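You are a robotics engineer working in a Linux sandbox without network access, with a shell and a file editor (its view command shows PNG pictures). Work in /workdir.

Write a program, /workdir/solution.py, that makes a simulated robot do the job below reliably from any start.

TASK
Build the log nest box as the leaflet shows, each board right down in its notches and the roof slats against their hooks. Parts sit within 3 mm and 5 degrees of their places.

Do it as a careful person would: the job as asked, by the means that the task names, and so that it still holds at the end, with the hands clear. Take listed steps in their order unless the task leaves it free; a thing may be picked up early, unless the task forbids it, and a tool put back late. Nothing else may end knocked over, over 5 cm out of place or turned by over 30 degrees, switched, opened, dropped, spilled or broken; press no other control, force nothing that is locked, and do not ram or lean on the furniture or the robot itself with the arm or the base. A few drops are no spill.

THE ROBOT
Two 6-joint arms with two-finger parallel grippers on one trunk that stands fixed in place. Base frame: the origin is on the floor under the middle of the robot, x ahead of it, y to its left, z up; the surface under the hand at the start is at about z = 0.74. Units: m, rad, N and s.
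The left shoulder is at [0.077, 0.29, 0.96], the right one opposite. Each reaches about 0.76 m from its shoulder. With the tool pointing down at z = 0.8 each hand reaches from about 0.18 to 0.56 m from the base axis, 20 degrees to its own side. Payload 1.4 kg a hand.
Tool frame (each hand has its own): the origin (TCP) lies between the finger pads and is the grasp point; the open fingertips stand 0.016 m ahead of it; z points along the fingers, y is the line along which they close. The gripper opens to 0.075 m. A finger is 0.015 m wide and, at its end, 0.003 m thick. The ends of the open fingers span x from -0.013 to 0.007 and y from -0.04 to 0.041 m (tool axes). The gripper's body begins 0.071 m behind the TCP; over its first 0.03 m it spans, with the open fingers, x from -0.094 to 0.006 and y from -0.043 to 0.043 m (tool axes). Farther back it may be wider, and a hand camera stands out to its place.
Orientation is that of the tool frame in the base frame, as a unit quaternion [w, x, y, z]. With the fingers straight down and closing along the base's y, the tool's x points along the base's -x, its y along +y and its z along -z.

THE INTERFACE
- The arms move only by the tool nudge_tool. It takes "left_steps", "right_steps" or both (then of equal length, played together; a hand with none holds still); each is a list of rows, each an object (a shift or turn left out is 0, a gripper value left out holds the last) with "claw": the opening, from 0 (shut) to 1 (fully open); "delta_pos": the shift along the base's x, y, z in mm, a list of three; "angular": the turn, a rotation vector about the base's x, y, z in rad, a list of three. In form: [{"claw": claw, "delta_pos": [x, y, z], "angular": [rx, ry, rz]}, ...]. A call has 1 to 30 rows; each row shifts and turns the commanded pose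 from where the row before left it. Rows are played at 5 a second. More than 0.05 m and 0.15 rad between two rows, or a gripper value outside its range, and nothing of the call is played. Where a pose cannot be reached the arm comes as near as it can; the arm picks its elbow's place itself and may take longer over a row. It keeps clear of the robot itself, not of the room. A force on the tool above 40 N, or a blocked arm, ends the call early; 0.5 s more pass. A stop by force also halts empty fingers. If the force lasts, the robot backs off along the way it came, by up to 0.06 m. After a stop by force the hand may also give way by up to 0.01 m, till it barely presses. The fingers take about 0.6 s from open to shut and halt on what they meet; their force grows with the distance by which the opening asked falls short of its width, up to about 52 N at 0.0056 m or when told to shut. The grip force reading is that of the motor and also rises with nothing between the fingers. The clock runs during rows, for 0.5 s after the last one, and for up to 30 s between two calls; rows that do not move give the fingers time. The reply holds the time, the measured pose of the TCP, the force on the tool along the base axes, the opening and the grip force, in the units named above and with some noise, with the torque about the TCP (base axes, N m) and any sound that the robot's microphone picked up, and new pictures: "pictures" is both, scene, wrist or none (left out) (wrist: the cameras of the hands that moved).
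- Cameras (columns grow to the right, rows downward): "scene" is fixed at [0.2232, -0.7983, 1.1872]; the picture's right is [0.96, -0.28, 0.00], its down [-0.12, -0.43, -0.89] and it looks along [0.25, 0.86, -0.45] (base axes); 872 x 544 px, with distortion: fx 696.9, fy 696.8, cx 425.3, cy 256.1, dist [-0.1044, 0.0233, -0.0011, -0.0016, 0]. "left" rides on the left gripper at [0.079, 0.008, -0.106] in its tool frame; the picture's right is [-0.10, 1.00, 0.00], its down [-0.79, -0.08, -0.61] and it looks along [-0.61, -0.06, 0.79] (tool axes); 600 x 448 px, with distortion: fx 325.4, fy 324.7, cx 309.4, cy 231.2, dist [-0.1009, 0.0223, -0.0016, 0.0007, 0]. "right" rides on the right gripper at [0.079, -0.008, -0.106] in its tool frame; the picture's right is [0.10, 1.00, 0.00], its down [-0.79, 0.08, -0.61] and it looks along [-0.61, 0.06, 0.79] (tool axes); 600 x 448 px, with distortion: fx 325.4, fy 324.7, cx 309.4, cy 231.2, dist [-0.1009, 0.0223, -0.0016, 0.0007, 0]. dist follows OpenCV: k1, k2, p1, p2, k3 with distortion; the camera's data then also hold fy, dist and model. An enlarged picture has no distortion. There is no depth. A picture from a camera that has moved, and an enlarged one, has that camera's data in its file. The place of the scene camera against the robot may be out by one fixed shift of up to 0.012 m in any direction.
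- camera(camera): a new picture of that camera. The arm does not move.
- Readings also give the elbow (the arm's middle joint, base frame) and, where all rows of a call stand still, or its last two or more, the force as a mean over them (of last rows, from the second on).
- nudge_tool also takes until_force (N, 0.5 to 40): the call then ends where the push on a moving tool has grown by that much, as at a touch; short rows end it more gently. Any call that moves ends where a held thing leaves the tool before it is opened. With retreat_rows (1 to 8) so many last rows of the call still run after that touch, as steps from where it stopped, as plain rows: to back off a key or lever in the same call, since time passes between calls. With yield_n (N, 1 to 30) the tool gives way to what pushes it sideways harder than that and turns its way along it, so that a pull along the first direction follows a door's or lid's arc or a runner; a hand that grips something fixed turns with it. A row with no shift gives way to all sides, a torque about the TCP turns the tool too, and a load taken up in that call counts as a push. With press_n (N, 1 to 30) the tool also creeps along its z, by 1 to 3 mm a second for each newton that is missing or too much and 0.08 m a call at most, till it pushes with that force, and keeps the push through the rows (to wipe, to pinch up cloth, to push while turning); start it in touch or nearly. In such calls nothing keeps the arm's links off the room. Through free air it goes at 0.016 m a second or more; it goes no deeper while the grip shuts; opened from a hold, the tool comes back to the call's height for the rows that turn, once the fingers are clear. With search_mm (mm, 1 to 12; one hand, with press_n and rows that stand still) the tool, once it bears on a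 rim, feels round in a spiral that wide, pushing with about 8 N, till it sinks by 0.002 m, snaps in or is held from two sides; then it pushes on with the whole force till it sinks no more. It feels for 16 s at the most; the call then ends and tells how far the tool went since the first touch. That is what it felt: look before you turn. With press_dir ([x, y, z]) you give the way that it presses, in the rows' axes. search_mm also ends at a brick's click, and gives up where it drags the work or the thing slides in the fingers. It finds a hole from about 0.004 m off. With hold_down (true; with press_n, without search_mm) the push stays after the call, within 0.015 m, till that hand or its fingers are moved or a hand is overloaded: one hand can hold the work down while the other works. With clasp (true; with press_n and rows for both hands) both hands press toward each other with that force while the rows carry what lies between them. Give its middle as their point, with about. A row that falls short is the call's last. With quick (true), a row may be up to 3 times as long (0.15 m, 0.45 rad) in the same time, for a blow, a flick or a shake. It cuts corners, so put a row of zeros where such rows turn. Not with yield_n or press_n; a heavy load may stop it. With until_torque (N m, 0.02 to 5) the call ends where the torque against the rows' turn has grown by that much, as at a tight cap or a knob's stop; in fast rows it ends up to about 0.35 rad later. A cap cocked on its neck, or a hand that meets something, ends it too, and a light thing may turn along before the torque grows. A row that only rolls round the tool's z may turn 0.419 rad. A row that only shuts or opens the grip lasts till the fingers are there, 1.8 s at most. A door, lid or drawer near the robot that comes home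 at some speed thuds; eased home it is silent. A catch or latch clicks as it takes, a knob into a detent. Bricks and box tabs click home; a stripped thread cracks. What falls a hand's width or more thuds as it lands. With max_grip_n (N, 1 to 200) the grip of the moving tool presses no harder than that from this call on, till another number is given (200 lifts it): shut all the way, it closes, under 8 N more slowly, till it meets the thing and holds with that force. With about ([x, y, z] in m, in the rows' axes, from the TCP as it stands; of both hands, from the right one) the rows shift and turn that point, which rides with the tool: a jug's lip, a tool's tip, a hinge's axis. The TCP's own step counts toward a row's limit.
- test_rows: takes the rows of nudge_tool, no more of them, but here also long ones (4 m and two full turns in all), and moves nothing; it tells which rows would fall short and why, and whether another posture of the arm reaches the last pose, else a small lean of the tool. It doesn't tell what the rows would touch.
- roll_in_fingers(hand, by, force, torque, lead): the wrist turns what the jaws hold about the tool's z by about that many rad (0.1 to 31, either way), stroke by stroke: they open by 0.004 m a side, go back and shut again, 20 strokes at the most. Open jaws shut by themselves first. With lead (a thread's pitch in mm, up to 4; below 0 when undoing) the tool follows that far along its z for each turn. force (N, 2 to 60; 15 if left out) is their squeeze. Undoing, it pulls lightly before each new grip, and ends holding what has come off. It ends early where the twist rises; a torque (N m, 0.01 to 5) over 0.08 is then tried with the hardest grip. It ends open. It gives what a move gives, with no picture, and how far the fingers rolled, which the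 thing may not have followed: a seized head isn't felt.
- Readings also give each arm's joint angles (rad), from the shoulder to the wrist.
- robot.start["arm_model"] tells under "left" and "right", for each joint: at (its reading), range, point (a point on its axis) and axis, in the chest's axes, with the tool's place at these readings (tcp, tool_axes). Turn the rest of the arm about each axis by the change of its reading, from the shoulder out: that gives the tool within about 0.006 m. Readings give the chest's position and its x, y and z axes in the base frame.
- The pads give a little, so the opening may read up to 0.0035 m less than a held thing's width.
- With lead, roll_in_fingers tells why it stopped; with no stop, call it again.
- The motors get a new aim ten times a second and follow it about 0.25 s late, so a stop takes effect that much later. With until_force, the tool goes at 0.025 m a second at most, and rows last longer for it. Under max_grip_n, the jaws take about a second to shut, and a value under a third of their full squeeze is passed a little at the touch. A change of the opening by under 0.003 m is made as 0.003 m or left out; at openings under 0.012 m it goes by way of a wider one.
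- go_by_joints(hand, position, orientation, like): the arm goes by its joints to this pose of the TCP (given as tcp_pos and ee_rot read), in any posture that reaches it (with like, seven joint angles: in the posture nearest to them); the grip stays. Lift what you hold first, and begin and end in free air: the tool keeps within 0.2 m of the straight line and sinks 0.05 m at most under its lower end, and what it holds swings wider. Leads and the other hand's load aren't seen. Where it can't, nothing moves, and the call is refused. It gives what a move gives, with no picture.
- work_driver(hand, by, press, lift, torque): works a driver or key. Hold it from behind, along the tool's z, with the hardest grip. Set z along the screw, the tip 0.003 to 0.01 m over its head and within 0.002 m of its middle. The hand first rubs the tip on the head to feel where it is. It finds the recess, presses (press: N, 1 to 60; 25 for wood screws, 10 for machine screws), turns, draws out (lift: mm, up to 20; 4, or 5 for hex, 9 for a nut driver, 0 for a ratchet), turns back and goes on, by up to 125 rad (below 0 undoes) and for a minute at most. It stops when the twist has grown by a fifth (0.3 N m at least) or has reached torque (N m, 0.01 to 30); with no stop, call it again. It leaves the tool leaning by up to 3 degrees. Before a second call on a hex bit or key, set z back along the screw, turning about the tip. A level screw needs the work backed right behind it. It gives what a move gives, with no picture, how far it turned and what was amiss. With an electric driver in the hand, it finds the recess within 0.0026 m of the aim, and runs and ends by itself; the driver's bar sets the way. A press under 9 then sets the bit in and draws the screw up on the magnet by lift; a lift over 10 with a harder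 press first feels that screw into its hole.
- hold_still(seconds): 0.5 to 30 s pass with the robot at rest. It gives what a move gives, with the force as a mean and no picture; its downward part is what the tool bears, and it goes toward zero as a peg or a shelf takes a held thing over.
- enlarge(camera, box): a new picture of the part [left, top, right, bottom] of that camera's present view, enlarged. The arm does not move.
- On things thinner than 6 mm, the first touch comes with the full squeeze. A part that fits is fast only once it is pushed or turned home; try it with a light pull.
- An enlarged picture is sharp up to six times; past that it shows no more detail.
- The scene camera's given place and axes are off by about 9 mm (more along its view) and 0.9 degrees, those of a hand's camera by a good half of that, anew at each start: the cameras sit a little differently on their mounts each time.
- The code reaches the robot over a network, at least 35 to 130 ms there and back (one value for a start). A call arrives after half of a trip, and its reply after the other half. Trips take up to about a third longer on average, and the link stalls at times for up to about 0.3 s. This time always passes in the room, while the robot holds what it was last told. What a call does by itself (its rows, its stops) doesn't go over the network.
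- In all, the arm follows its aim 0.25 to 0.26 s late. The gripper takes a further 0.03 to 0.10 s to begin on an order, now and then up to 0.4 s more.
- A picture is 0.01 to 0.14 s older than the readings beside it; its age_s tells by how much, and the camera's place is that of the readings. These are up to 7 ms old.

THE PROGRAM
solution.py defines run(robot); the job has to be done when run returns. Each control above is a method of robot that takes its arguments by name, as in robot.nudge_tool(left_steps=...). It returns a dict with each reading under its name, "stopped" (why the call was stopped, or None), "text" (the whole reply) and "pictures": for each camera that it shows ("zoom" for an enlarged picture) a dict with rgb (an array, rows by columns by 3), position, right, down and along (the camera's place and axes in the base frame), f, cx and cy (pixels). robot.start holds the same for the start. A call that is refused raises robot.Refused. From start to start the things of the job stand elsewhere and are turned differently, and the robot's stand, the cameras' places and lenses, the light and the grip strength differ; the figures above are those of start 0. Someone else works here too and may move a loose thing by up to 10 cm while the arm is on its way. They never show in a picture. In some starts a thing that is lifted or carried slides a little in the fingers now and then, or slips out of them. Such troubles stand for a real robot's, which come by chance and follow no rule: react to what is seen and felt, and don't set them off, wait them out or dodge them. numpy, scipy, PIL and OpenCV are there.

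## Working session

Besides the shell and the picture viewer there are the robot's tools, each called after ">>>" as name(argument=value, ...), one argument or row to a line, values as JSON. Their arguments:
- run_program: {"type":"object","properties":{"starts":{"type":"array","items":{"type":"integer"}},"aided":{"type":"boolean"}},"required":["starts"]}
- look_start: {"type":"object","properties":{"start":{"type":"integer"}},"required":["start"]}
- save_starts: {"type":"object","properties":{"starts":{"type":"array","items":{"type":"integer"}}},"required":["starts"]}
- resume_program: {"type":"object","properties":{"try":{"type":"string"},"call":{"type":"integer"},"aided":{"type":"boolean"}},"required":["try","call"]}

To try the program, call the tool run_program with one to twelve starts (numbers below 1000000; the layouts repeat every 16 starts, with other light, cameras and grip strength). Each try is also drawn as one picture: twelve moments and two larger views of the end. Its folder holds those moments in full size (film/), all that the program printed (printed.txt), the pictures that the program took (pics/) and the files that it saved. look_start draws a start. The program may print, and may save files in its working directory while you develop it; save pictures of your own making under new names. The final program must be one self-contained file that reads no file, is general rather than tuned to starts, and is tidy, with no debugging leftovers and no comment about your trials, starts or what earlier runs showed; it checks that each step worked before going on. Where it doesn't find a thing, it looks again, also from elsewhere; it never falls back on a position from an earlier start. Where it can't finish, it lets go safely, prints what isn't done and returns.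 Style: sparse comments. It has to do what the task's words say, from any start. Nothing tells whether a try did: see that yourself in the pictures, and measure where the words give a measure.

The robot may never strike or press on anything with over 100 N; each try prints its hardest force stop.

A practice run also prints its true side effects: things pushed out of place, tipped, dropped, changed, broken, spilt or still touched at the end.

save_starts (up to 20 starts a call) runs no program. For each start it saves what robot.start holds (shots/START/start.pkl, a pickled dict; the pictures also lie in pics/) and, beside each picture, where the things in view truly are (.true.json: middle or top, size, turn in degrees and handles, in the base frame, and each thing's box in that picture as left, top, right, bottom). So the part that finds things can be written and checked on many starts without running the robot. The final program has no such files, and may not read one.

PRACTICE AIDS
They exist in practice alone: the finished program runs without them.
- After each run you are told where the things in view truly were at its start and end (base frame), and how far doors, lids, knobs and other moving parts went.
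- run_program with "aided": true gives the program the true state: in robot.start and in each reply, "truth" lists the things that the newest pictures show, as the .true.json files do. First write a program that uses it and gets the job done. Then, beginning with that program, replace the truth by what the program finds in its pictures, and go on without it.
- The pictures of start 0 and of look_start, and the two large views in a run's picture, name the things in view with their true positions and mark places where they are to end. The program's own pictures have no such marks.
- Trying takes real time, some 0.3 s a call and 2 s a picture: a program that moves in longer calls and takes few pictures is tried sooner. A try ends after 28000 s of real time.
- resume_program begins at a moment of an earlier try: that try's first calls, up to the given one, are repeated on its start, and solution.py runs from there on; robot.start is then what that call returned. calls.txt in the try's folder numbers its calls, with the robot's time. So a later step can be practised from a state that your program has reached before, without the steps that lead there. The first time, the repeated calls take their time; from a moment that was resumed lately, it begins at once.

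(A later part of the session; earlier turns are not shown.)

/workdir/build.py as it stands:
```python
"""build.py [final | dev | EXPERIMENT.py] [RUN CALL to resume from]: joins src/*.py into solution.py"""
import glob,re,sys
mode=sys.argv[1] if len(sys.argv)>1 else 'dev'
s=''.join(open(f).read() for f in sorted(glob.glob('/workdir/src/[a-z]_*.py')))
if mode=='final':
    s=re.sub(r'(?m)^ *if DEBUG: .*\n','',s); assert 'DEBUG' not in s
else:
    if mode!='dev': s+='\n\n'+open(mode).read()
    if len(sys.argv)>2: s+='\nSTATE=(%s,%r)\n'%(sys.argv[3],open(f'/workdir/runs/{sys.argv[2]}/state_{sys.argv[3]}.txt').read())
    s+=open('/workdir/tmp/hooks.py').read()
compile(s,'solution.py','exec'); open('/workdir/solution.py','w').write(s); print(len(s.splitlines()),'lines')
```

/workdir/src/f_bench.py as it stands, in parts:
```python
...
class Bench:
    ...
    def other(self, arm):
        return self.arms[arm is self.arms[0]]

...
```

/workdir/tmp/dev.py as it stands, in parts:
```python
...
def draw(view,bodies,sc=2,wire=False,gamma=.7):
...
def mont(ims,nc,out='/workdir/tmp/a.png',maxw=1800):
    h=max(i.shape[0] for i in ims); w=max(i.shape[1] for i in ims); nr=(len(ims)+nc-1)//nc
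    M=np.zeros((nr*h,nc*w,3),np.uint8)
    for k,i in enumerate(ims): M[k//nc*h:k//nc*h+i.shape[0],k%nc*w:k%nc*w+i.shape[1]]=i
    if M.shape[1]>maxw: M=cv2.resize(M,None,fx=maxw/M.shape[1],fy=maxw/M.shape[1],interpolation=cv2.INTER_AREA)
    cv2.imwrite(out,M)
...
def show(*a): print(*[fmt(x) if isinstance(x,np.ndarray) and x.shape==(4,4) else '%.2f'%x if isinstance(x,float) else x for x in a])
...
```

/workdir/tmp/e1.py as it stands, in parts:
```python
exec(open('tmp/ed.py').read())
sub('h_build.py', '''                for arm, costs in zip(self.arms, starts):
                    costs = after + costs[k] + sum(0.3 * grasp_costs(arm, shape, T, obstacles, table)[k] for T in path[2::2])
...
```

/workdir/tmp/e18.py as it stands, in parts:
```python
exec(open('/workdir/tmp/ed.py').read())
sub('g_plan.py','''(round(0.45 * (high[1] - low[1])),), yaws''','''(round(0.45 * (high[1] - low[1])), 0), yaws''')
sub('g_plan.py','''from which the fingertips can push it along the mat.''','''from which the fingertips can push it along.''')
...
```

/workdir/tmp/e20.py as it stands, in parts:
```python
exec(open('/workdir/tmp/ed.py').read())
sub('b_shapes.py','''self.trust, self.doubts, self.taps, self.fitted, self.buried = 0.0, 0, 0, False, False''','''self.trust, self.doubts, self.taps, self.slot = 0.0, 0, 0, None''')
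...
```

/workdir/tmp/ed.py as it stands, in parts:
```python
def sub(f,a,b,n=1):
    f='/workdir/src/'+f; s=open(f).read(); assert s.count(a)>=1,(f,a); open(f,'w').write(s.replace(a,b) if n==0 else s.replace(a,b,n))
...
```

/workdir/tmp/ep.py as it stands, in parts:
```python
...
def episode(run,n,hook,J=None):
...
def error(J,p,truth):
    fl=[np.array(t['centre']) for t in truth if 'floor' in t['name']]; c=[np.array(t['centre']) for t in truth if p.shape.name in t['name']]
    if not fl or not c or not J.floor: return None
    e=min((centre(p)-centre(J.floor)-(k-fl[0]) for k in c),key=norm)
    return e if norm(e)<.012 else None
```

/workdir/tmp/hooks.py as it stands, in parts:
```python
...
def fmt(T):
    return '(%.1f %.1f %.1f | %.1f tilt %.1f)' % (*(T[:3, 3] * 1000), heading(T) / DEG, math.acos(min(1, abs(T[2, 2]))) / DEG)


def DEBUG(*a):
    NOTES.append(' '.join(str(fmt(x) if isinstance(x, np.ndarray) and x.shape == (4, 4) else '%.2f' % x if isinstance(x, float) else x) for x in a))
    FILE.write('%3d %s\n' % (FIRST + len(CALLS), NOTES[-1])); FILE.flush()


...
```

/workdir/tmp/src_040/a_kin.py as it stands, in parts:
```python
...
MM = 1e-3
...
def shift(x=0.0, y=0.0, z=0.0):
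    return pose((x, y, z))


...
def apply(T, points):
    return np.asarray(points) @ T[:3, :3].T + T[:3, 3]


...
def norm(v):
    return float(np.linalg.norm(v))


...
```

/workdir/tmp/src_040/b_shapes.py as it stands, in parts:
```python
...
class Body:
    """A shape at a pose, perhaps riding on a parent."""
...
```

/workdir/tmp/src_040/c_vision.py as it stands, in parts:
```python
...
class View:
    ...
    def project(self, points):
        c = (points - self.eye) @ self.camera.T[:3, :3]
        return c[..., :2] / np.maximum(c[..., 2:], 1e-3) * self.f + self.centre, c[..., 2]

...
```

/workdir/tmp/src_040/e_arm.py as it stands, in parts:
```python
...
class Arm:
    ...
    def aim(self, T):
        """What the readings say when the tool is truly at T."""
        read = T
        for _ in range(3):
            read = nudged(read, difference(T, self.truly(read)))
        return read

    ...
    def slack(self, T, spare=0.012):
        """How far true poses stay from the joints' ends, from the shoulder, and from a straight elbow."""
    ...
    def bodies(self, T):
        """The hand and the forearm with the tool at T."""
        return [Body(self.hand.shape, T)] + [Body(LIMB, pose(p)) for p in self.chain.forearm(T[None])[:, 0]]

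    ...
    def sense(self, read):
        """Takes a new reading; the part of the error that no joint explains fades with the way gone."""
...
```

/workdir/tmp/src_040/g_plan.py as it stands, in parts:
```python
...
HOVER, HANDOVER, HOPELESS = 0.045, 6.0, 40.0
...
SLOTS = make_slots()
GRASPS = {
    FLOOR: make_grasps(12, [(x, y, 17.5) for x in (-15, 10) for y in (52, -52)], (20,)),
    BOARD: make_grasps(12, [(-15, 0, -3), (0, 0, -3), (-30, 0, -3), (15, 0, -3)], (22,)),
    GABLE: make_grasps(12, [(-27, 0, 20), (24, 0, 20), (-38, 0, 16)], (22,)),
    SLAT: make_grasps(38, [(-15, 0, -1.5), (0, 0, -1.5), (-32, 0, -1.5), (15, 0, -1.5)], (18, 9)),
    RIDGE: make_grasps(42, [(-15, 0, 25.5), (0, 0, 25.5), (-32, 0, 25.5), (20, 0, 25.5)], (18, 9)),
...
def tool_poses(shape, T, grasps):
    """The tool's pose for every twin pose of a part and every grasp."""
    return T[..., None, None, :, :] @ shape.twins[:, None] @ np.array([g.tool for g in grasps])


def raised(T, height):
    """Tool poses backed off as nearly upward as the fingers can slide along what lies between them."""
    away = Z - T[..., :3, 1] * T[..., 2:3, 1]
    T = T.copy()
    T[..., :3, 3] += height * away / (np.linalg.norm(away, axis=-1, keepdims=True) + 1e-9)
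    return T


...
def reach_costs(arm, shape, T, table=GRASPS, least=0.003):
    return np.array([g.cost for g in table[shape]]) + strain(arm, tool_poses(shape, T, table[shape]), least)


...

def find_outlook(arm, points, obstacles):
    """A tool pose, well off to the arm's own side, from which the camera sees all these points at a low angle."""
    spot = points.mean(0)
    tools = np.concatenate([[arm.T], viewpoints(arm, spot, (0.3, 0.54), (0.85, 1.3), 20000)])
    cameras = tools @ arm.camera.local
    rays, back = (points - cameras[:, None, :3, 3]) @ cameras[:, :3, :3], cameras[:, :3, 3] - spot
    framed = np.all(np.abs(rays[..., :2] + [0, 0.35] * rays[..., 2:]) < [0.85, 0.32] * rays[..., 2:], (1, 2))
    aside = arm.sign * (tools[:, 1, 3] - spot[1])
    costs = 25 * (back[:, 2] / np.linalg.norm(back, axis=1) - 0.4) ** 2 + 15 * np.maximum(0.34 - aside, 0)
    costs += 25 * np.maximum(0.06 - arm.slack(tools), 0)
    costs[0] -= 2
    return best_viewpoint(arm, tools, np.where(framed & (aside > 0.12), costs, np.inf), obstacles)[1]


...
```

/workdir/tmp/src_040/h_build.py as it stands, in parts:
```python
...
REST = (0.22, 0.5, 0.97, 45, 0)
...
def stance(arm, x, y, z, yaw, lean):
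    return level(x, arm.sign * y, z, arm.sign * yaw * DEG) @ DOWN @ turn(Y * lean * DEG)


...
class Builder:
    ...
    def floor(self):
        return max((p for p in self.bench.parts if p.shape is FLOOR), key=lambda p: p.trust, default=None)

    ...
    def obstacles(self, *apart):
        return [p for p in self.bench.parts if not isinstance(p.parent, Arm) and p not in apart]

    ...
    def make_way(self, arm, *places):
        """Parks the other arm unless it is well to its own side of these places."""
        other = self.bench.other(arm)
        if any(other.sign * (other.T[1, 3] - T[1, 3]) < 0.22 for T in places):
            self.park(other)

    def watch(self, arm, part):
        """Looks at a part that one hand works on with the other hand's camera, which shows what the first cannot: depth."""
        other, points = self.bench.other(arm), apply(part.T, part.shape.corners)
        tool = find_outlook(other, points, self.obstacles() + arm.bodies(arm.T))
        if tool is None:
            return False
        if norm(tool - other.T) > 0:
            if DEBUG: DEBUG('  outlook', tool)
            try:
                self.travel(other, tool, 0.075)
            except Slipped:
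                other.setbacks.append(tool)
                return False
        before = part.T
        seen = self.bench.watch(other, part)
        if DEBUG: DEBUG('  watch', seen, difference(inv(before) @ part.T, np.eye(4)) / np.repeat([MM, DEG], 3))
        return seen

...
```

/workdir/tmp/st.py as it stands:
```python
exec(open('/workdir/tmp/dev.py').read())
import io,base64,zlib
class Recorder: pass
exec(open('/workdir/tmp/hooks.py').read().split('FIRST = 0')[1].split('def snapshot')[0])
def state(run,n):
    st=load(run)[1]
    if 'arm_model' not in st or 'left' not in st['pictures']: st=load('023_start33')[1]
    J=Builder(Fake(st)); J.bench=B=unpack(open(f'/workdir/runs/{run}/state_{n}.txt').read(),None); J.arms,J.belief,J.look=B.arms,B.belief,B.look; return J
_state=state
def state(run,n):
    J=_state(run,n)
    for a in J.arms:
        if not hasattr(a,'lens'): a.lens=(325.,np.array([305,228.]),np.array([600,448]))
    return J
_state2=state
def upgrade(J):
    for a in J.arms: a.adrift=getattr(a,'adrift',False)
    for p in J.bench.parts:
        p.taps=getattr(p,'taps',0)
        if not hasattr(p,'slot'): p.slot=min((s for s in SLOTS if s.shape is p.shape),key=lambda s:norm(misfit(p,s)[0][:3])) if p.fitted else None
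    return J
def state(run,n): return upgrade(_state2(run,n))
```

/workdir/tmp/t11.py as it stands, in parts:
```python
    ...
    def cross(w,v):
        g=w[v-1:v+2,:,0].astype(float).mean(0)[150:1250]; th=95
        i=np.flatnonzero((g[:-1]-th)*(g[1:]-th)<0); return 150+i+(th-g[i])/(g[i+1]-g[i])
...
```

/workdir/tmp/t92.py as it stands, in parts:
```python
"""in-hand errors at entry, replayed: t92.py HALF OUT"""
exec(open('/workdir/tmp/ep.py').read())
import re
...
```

```bash
cd /workdir && cat > tmp/t91.py <<'EOF'
exec(open('/workdir/tmp/ep.py').read())
ims=[]; DEBUG=lambda *a: a[0].strip() in ('slid','refind','watch') and show(*a)
for a in sys.argv[1:]:
  rows=[]
  def hook(J,arm,v,i,truth):
    p=next((a.held for a in J.arms if a.held),None)
    if p:
        e=error(J,p,truth); show(i,arm.side,'ERR',None if e is None else e@p.T[:3,:3]/MM, 'local',p.local[:3,3]/MM, 'los',(v.eye-p.T[:3,3])@p.T[:3,:3]/MM)
        sc=1.6 if arm.held else 1.3*448/v.size[1]
        im=draw(v,J.bench.parts,sc); c=(v.project(apply(p.T,[0,0,.02]))[0]*sc).astype(int); c[1]-=130*bool(arm.held); c=np.clip(c,220,np.array(im.shape[1::-1])-220)
        im=im[c[1]-190:c[1]+190,c[0]-220:c[0]+220].copy(); cv2.putText(im,str(i),(5,20),0,.7,(0,0,255),2); ims.append(im); rows.append(1)
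    if len(rows)==4: raise EOFError
  print(a,episode(a.split(':')[0],int(a.split(':')[1]),hook))
mont(ims,4)
EOF
python tmp/t91.py 031_start58:318 031_start63:65 031_start67:234 039_start96:239| cut -c1-200
```

```text
  slid gable (364.0 -64.8 904.0 | 89.2 tilt 19.3) 39.23 64.05 0.58 [ 0.05 -2.03 -7.68]
327 right ERR None local [-26.58   0.03  34.16] los [-103.16   -5.9   146.55]
  slid gable (363.4 -59.9 894.3 | 89.3 tilt 3.6) 60.73 101.95 0.50 [-0.22  2.15 -7.41]
  slid gable (363.5 -59.5 897.3 | 89.5 tilt 5.8) 53.82 101.99 0.50 [-0.05  2.54 -4.42]
328 left ERR None local [-29.46   0.52  51.52] los [409.66  46.49 233.37]
  watch True [  2.41   0.81 -17.45  -1.3    4.74   0.18]
330 right ERR None local [-33.52   0.32  50.72] los [-119.68   -8.27  156.02]
  refind gable (363.1 -58.2 893.3 | 90.2 tilt 8.5) 52.83 87.86 0.48 [-0.06 -1.18 -8.17]
  refind gable (363.3 -63.0 891.8 | 89.9 tilt 7.9) 58.36 88.17 0.48 [ 0.11 -5.97 -9.73]
  refind gable (363.1 -58.9 898.9 | 90.3 tilt 4.8) 47.40 90.08 0.48 [-0.09 -1.81 -2.53]
331 left ERR [4.34 0.93 1.33] local [-26.39   0.2   59.62] los [450.31  47.97 152.25]
031_start58:318 diverged at 331
73 left ERR [-1.58  0.71 -0.34] local [-13.68  -0.05  17.92] los [-136.27   10.5    88.74]
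74 right ERR [-2.28  0.73  0.1 ] local [-13.18  -0.03  17.29] los [ 449.34 -301.52  186.27]
  watch True [-0.69  0.02  0.44  0.19  0.18 -0.05]
76 left ERR [-1.64  0.96  0.36] local [-13.24  -0.03  17.26] los [-135.8    10.56   87.9 ]
  refind wall board (527.4 29.5 833.6 | -78.7 tilt 0.6) 67.22 75.22 0.48 [-0.14  0.71 -3.73]
  refind wall board (527.4 29.6 833.6 | -78.7 tilt 0.6) 67.27 75.23 0.48 [-0.12  0.77 -3.76]
  refind wall board (527.4 29.5 833.6 | -78.7 tilt 0.6) 67.27 75.19 0.48 [-0.16  0.7  -3.72]
77 right ERR [-3.13  2.1  -0.37] local [-11.32  -0.05  20.51] los [ 450.88 -295.22  199.79]
031_start63:65 diverged at 77
242 left ERR [ 0.42 -0.77 -0.24] local [-13.81  -0.02  10.32] los [-78.24  10.72 137.34]
  slid wall board (351.3 17.0 897.5 | -90.6 tilt 14.9) 18.50 28.23 0.67 [0.04 0.57 3.05]
243 right ERR [-0.34 -0.78  4.31] local [-11.9   -0.     6.13] los [406.7   -4.47  75.66]
  watch True [-1.18 -0.01  4.5   0.01 -5.47 -0.03]
245 left ERR [ 0.81 -0.4   4.58] local [-13.47  -0.01   5.49] los [-65.73  10.53 139.45]
  refind wall board (349.6 14.6 878.1 | -91.6 tilt 7.3) 11.29 26.16 0.48 [0.02 0.7  2.33]
  refind wall board (349.4 7.7 865.5 | -91.2 tilt 26.5) 23.90 52.85 0.48 [ -0.11  -6.13 -10.33]
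  refind wall board (350.4 42.5 876.7 | -91.7 tilt 1.8) 9.06 17.92 0.48 [ 0.83 28.63  0.91]
246 right ERR [ 0.81 -0.4   4.59] local [-13.47  -0.02   5.49] los [394.6    3.85 134.78]
031_start67:234 diverged at 246
247 left ERR [-0.25 -0.23 -1.11] local [-13.48  -0.06  11.28] los [-65.68   4.94 126.79]
248 right ERR [-1.44 -0.1   4.7 ] local [-10.87  -0.04   6.16] los [426.44   0.49  85.48]
  watch True [-1.64  0.18  5.65 -0.11 -5.32  0.02]
250 left ERR [ 1.58 -0.46  5.32] local [-13.61  -0.03   4.9 ] los [-55.58   4.95 126.22]
  refind wall board (330.4 53.5 870.4 | -89.7 tilt 16.2) 35.19 67.25 0.48 [-0.37 -3.7  -6.89]
  refind wall board (330.6 44.6 870.0 | -90.1 tilt 26.7) 30.29 65.64 0.48 [ -0.21 -12.68  -7.3 ]
  refind wall board (330.9 4.4 875.1 | -90.3 tilt 2.3) 15.27 32.71 0.48 [  0.09 -52.82  -2.27]
251 right ERR [ 1.57 -0.44  5.33] local [-13.61  -0.03   4.92] los [410.94   8.76 154.58]
039_start96:239 diverged at 251
```

View /workdir/tmp/a.png

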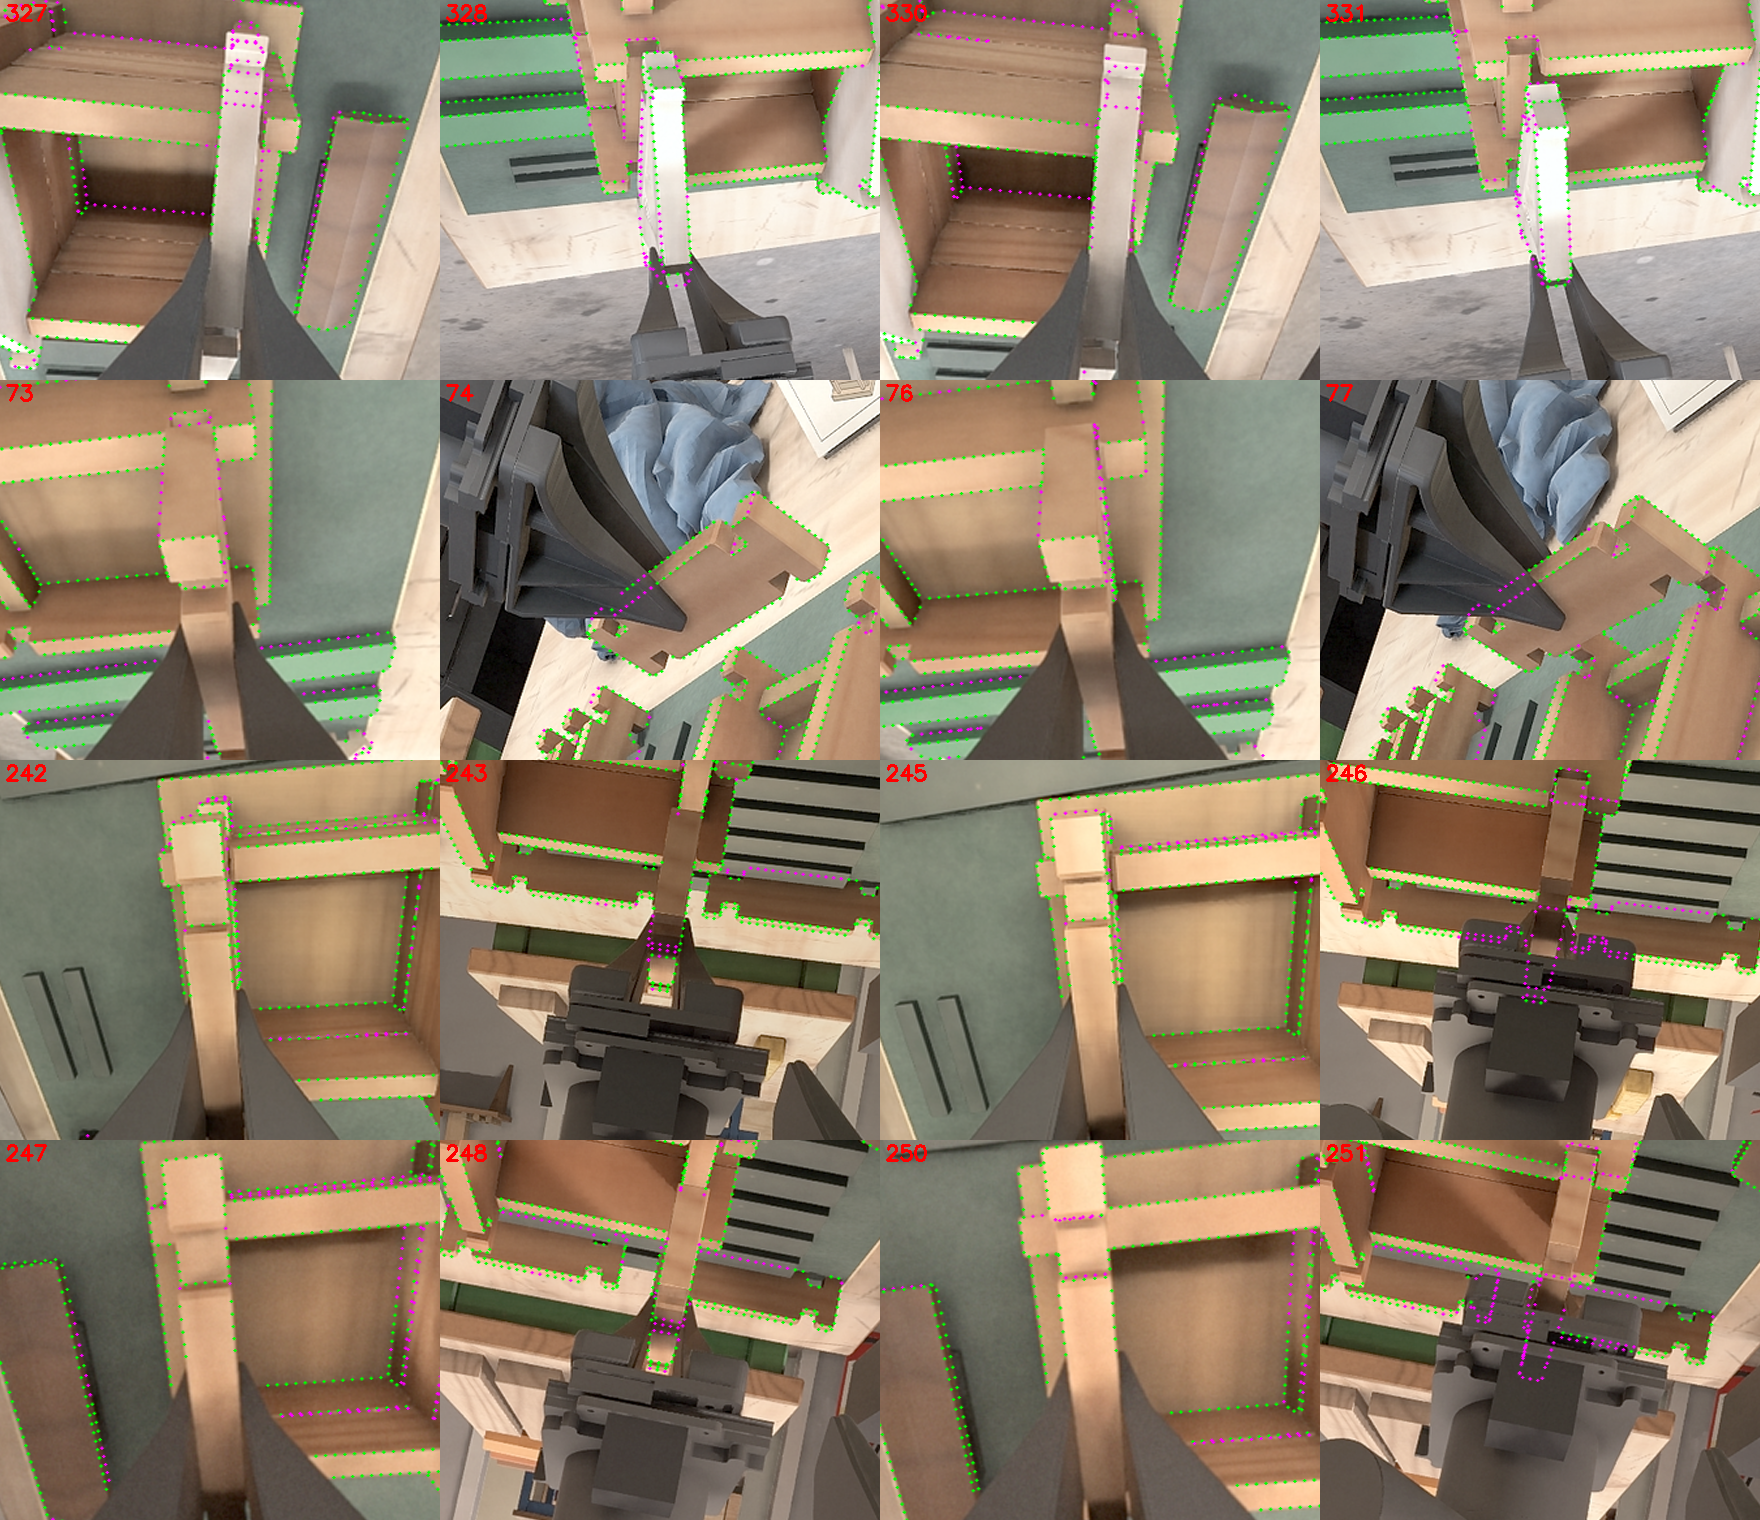

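```bash
cd /workdir && cat > tmp/e.py <<'EOF'
exec(open('/workdir/tmp/ed.py').read())
sub('g_plan.py','''def find_outlook(arm, points, obstacles):
    """A tool pose, well off to the arm's own side, from which the camera sees all these points at a low angle."""
    spot = points.mean(0)
''','''def find_outlook(arm, part, obstacles):
    """A tool pose, well off to the arm's own side, from which the camera sees all of a part at a low angle, and not end on."""
    points = apply(part.T, part.shape.corners)
    spot = points.mean(0)
''')
sub('g_plan.py','''    costs = 25 * (back[:, 2] / np.linalg.norm(back, axis=1) - 0.4) ** 2 + 15 * np.maximum(0.34 - aside, 0)
    costs += 25 * np.maximum(0.06 - arm.slack(tools), 0)
''','''    rise, flank = [Z, np.cross(Z, part.T[:3, 0])] @ back.T / np.linalg.norm(back, axis=1)
    costs = 25 * (rise - 0.4) ** 2 + 12 * np.maximum(0.4 - np.abs(flank), 0)
    costs += 15 * np.maximum(0.34 - aside, 0) + 25 * np.maximum(0.06 - arm.slack(tools), 0)
''')
sub('h_build.py','''        other, points = self.bench.other(arm), apply(part.T, part.shape.corners)
        tool = find_outlook(other, points, self''','''        other = self.bench.other(arm)
        tool = find_outlook(other, part, self''')
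EOF
python tmp/e.py; cat > tmp/t94.py <<'EOF'
exec(open('/workdir/tmp/st.py').read())
def states(run): return sorted(int(f.split('_')[-1][:-4]) for f in glob.glob(f'/workdir/runs/{run}/state_*'))
for run in ('039_start93','039_start96','031_start58','031_start67','039_start90'):
    J=state(run,states(run)[9]); print(run,fmt(J.floor.T))
    for slot in SLOTS[6:12:2]+SLOTS[7:12:4]:
        row=[]
        for arm in J.arms:
            o=J.bench.other(arm); o.read=o.aim(stance(o,*REST)); o.sense(o.read)
            T=J.floor.T@slot.local; c=reach_costs(arm,slot.shape,T)
            if np.isinf(c.min()): continue
            tool=raised(tool_poses(slot.shape,T,GRASPS[slot.shape]).reshape(-1,4,4)[c.argmin()],HOVER); p=Body(slot.shape,shift(z=HOVER)@T)
            t=find_outlook(o,p,J.obstacles()+arm.bodies(tool)); b=((t@o.camera.local)[:3,3]-p.T[:3,3])@p.T[:3,:3]
            row+=[o.side[0],(t[:3,3]/MM).round(),(b/MM).round(),round(float(o.slack(t)),3)]
        print(*row)
EOF
python tmp/t94.py
```

```text
039_start93 (465.3 -100.7 749.5 | 74.1 tilt 0.1)
r [ 315. -259.  979.] [-281.  138.  148.] 0.076 l [ 311.  220. 1053.] [378. 270. 161.] 0.046
r [ 355. -321. 1022.] [ 73. 325. 118.] 0.065 l [ 324.  186. 1043.] [ 338. -349.  166.] 0.057
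r [ 301. -263.  999.] [-289.  157.  138.] 0.051 l [ 311.  176. 1069.] [297. 292. 175.] 0.064
l [ 399.  228. 1061.] [-423. -272.  170.] 0.076
l [ 416.  207. 1108.] [417. 226. 212.] 0.074
039_start96 (381.1 61.8 749.5 | -89.9 tilt 0.1)
r [ 288. -210. 1035.] [ 362. -246.  169.] 0.061 l [ 320.  255. 1029.] [-285. -197.  159.] 0.062
r [ 334. -183. 1074.] [ -47. -433.  178.] 0.063 l [295. 258. 993.] [-187.  197.  137.] 0.06
r [ 309. -197. 1071.] [ 369. -205.  171.] 0.064 l [ 321.  241. 1020.] [-244. -215.  143.] 0.074
r [ 238. -190. 1046.] [-354.  177.  188.] 0.031 l [292. 216. 983.] [249. 114. 125.] 0.059
r [ 264. -171. 1014.] [ 320. -153.  163.] 0.048 l [ 282.  207. 1032.] [-247. -118.  145.] 0.053
031_start58 (412.9 -62.6 749.4 | 89.7 tilt 0.1)
r [ 306. -225.  978.] [-256.  148.  123.] 0.07 l [ 281.  206. 1015.] [370. 176. 142.] 0.048
r [ 334. -279. 1006.] [147. 282. 100.] 0.066 l [ 288.  198. 1030.] [ 232. -396.  159.] 0.056
r [ 306. -217. 1008.] [-244.  150.  133.] 0.062 l [ 282.  185. 1049.] [329. 181. 192.] 0.052
r [ 324. -290. 1018.] [ 336. -222.  135.] 0.063 l [ 312.  226. 1013.] [-356. -267.  172.] 0.057
r [ 348. -261. 1059.] [-310.  193.  163.] 0.061 l [ 283.  220. 1043.] [347. 305. 160.] 0.055
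031_start67 (401.9 15.6 749.7 | 88.6 tilt 0.0)
r [ 280. -183. 1005.] [-288.  151.  179.] 0.077 l [290. 215. 971.] [276. 161. 148.] 0.062
r [ 292. -233. 1001.] [204. 276. 148.] 0.059 l [ 327.  215. 1039.] [ 123. -385.  129.] 0.07
r [ 278. -189. 1025.] [-306.  155.  157.] 0.059 l [ 285.  202. 1020.] [272. 176. 144.] 0.061
r [ 318. -213. 1006.] [ 309. -234.  165.] 0.074 l [ 316.  261. 1042.] [-358. -227.  160.] 0.053
r [ 350. -214. 1034.] [-314.  190.  186.] 0.06 l [ 334.  239. 1074.] [346. 192. 172.] 0.062
039_start90 (424.1 -72.9 749.5 | 90.0 tilt 0.1)
r [ 295. -251. 1003.] [-286.  141.  124.] 0.053 l [276. 206. 999.] [385. 192. 139.] 0.053
r [ 327. -277. 1025.] [164. 258. 127.] 0.066 l [ 347.  220. 1064.] [  83. -490.  164.] 0.055
r [ 287. -235. 1004.] [-221.  179.  156.] 0.054 l [ 272.  197. 1030.] [380. 194. 136.] 0.057
r [ 317. -299. 1041.] [ 331. -230.  163.] 0.044 l [ 342.  225. 1043.] [-415. -220.  167.] 0.065
r [ 356. -271. 1069.] [-315.  162.  179.] 0.061 l [ 310.  206. 1063.] [364. 279. 189.] 0.074
```

```bash
cd /workdir && python build.py dev
```

```text
2347 lines
```

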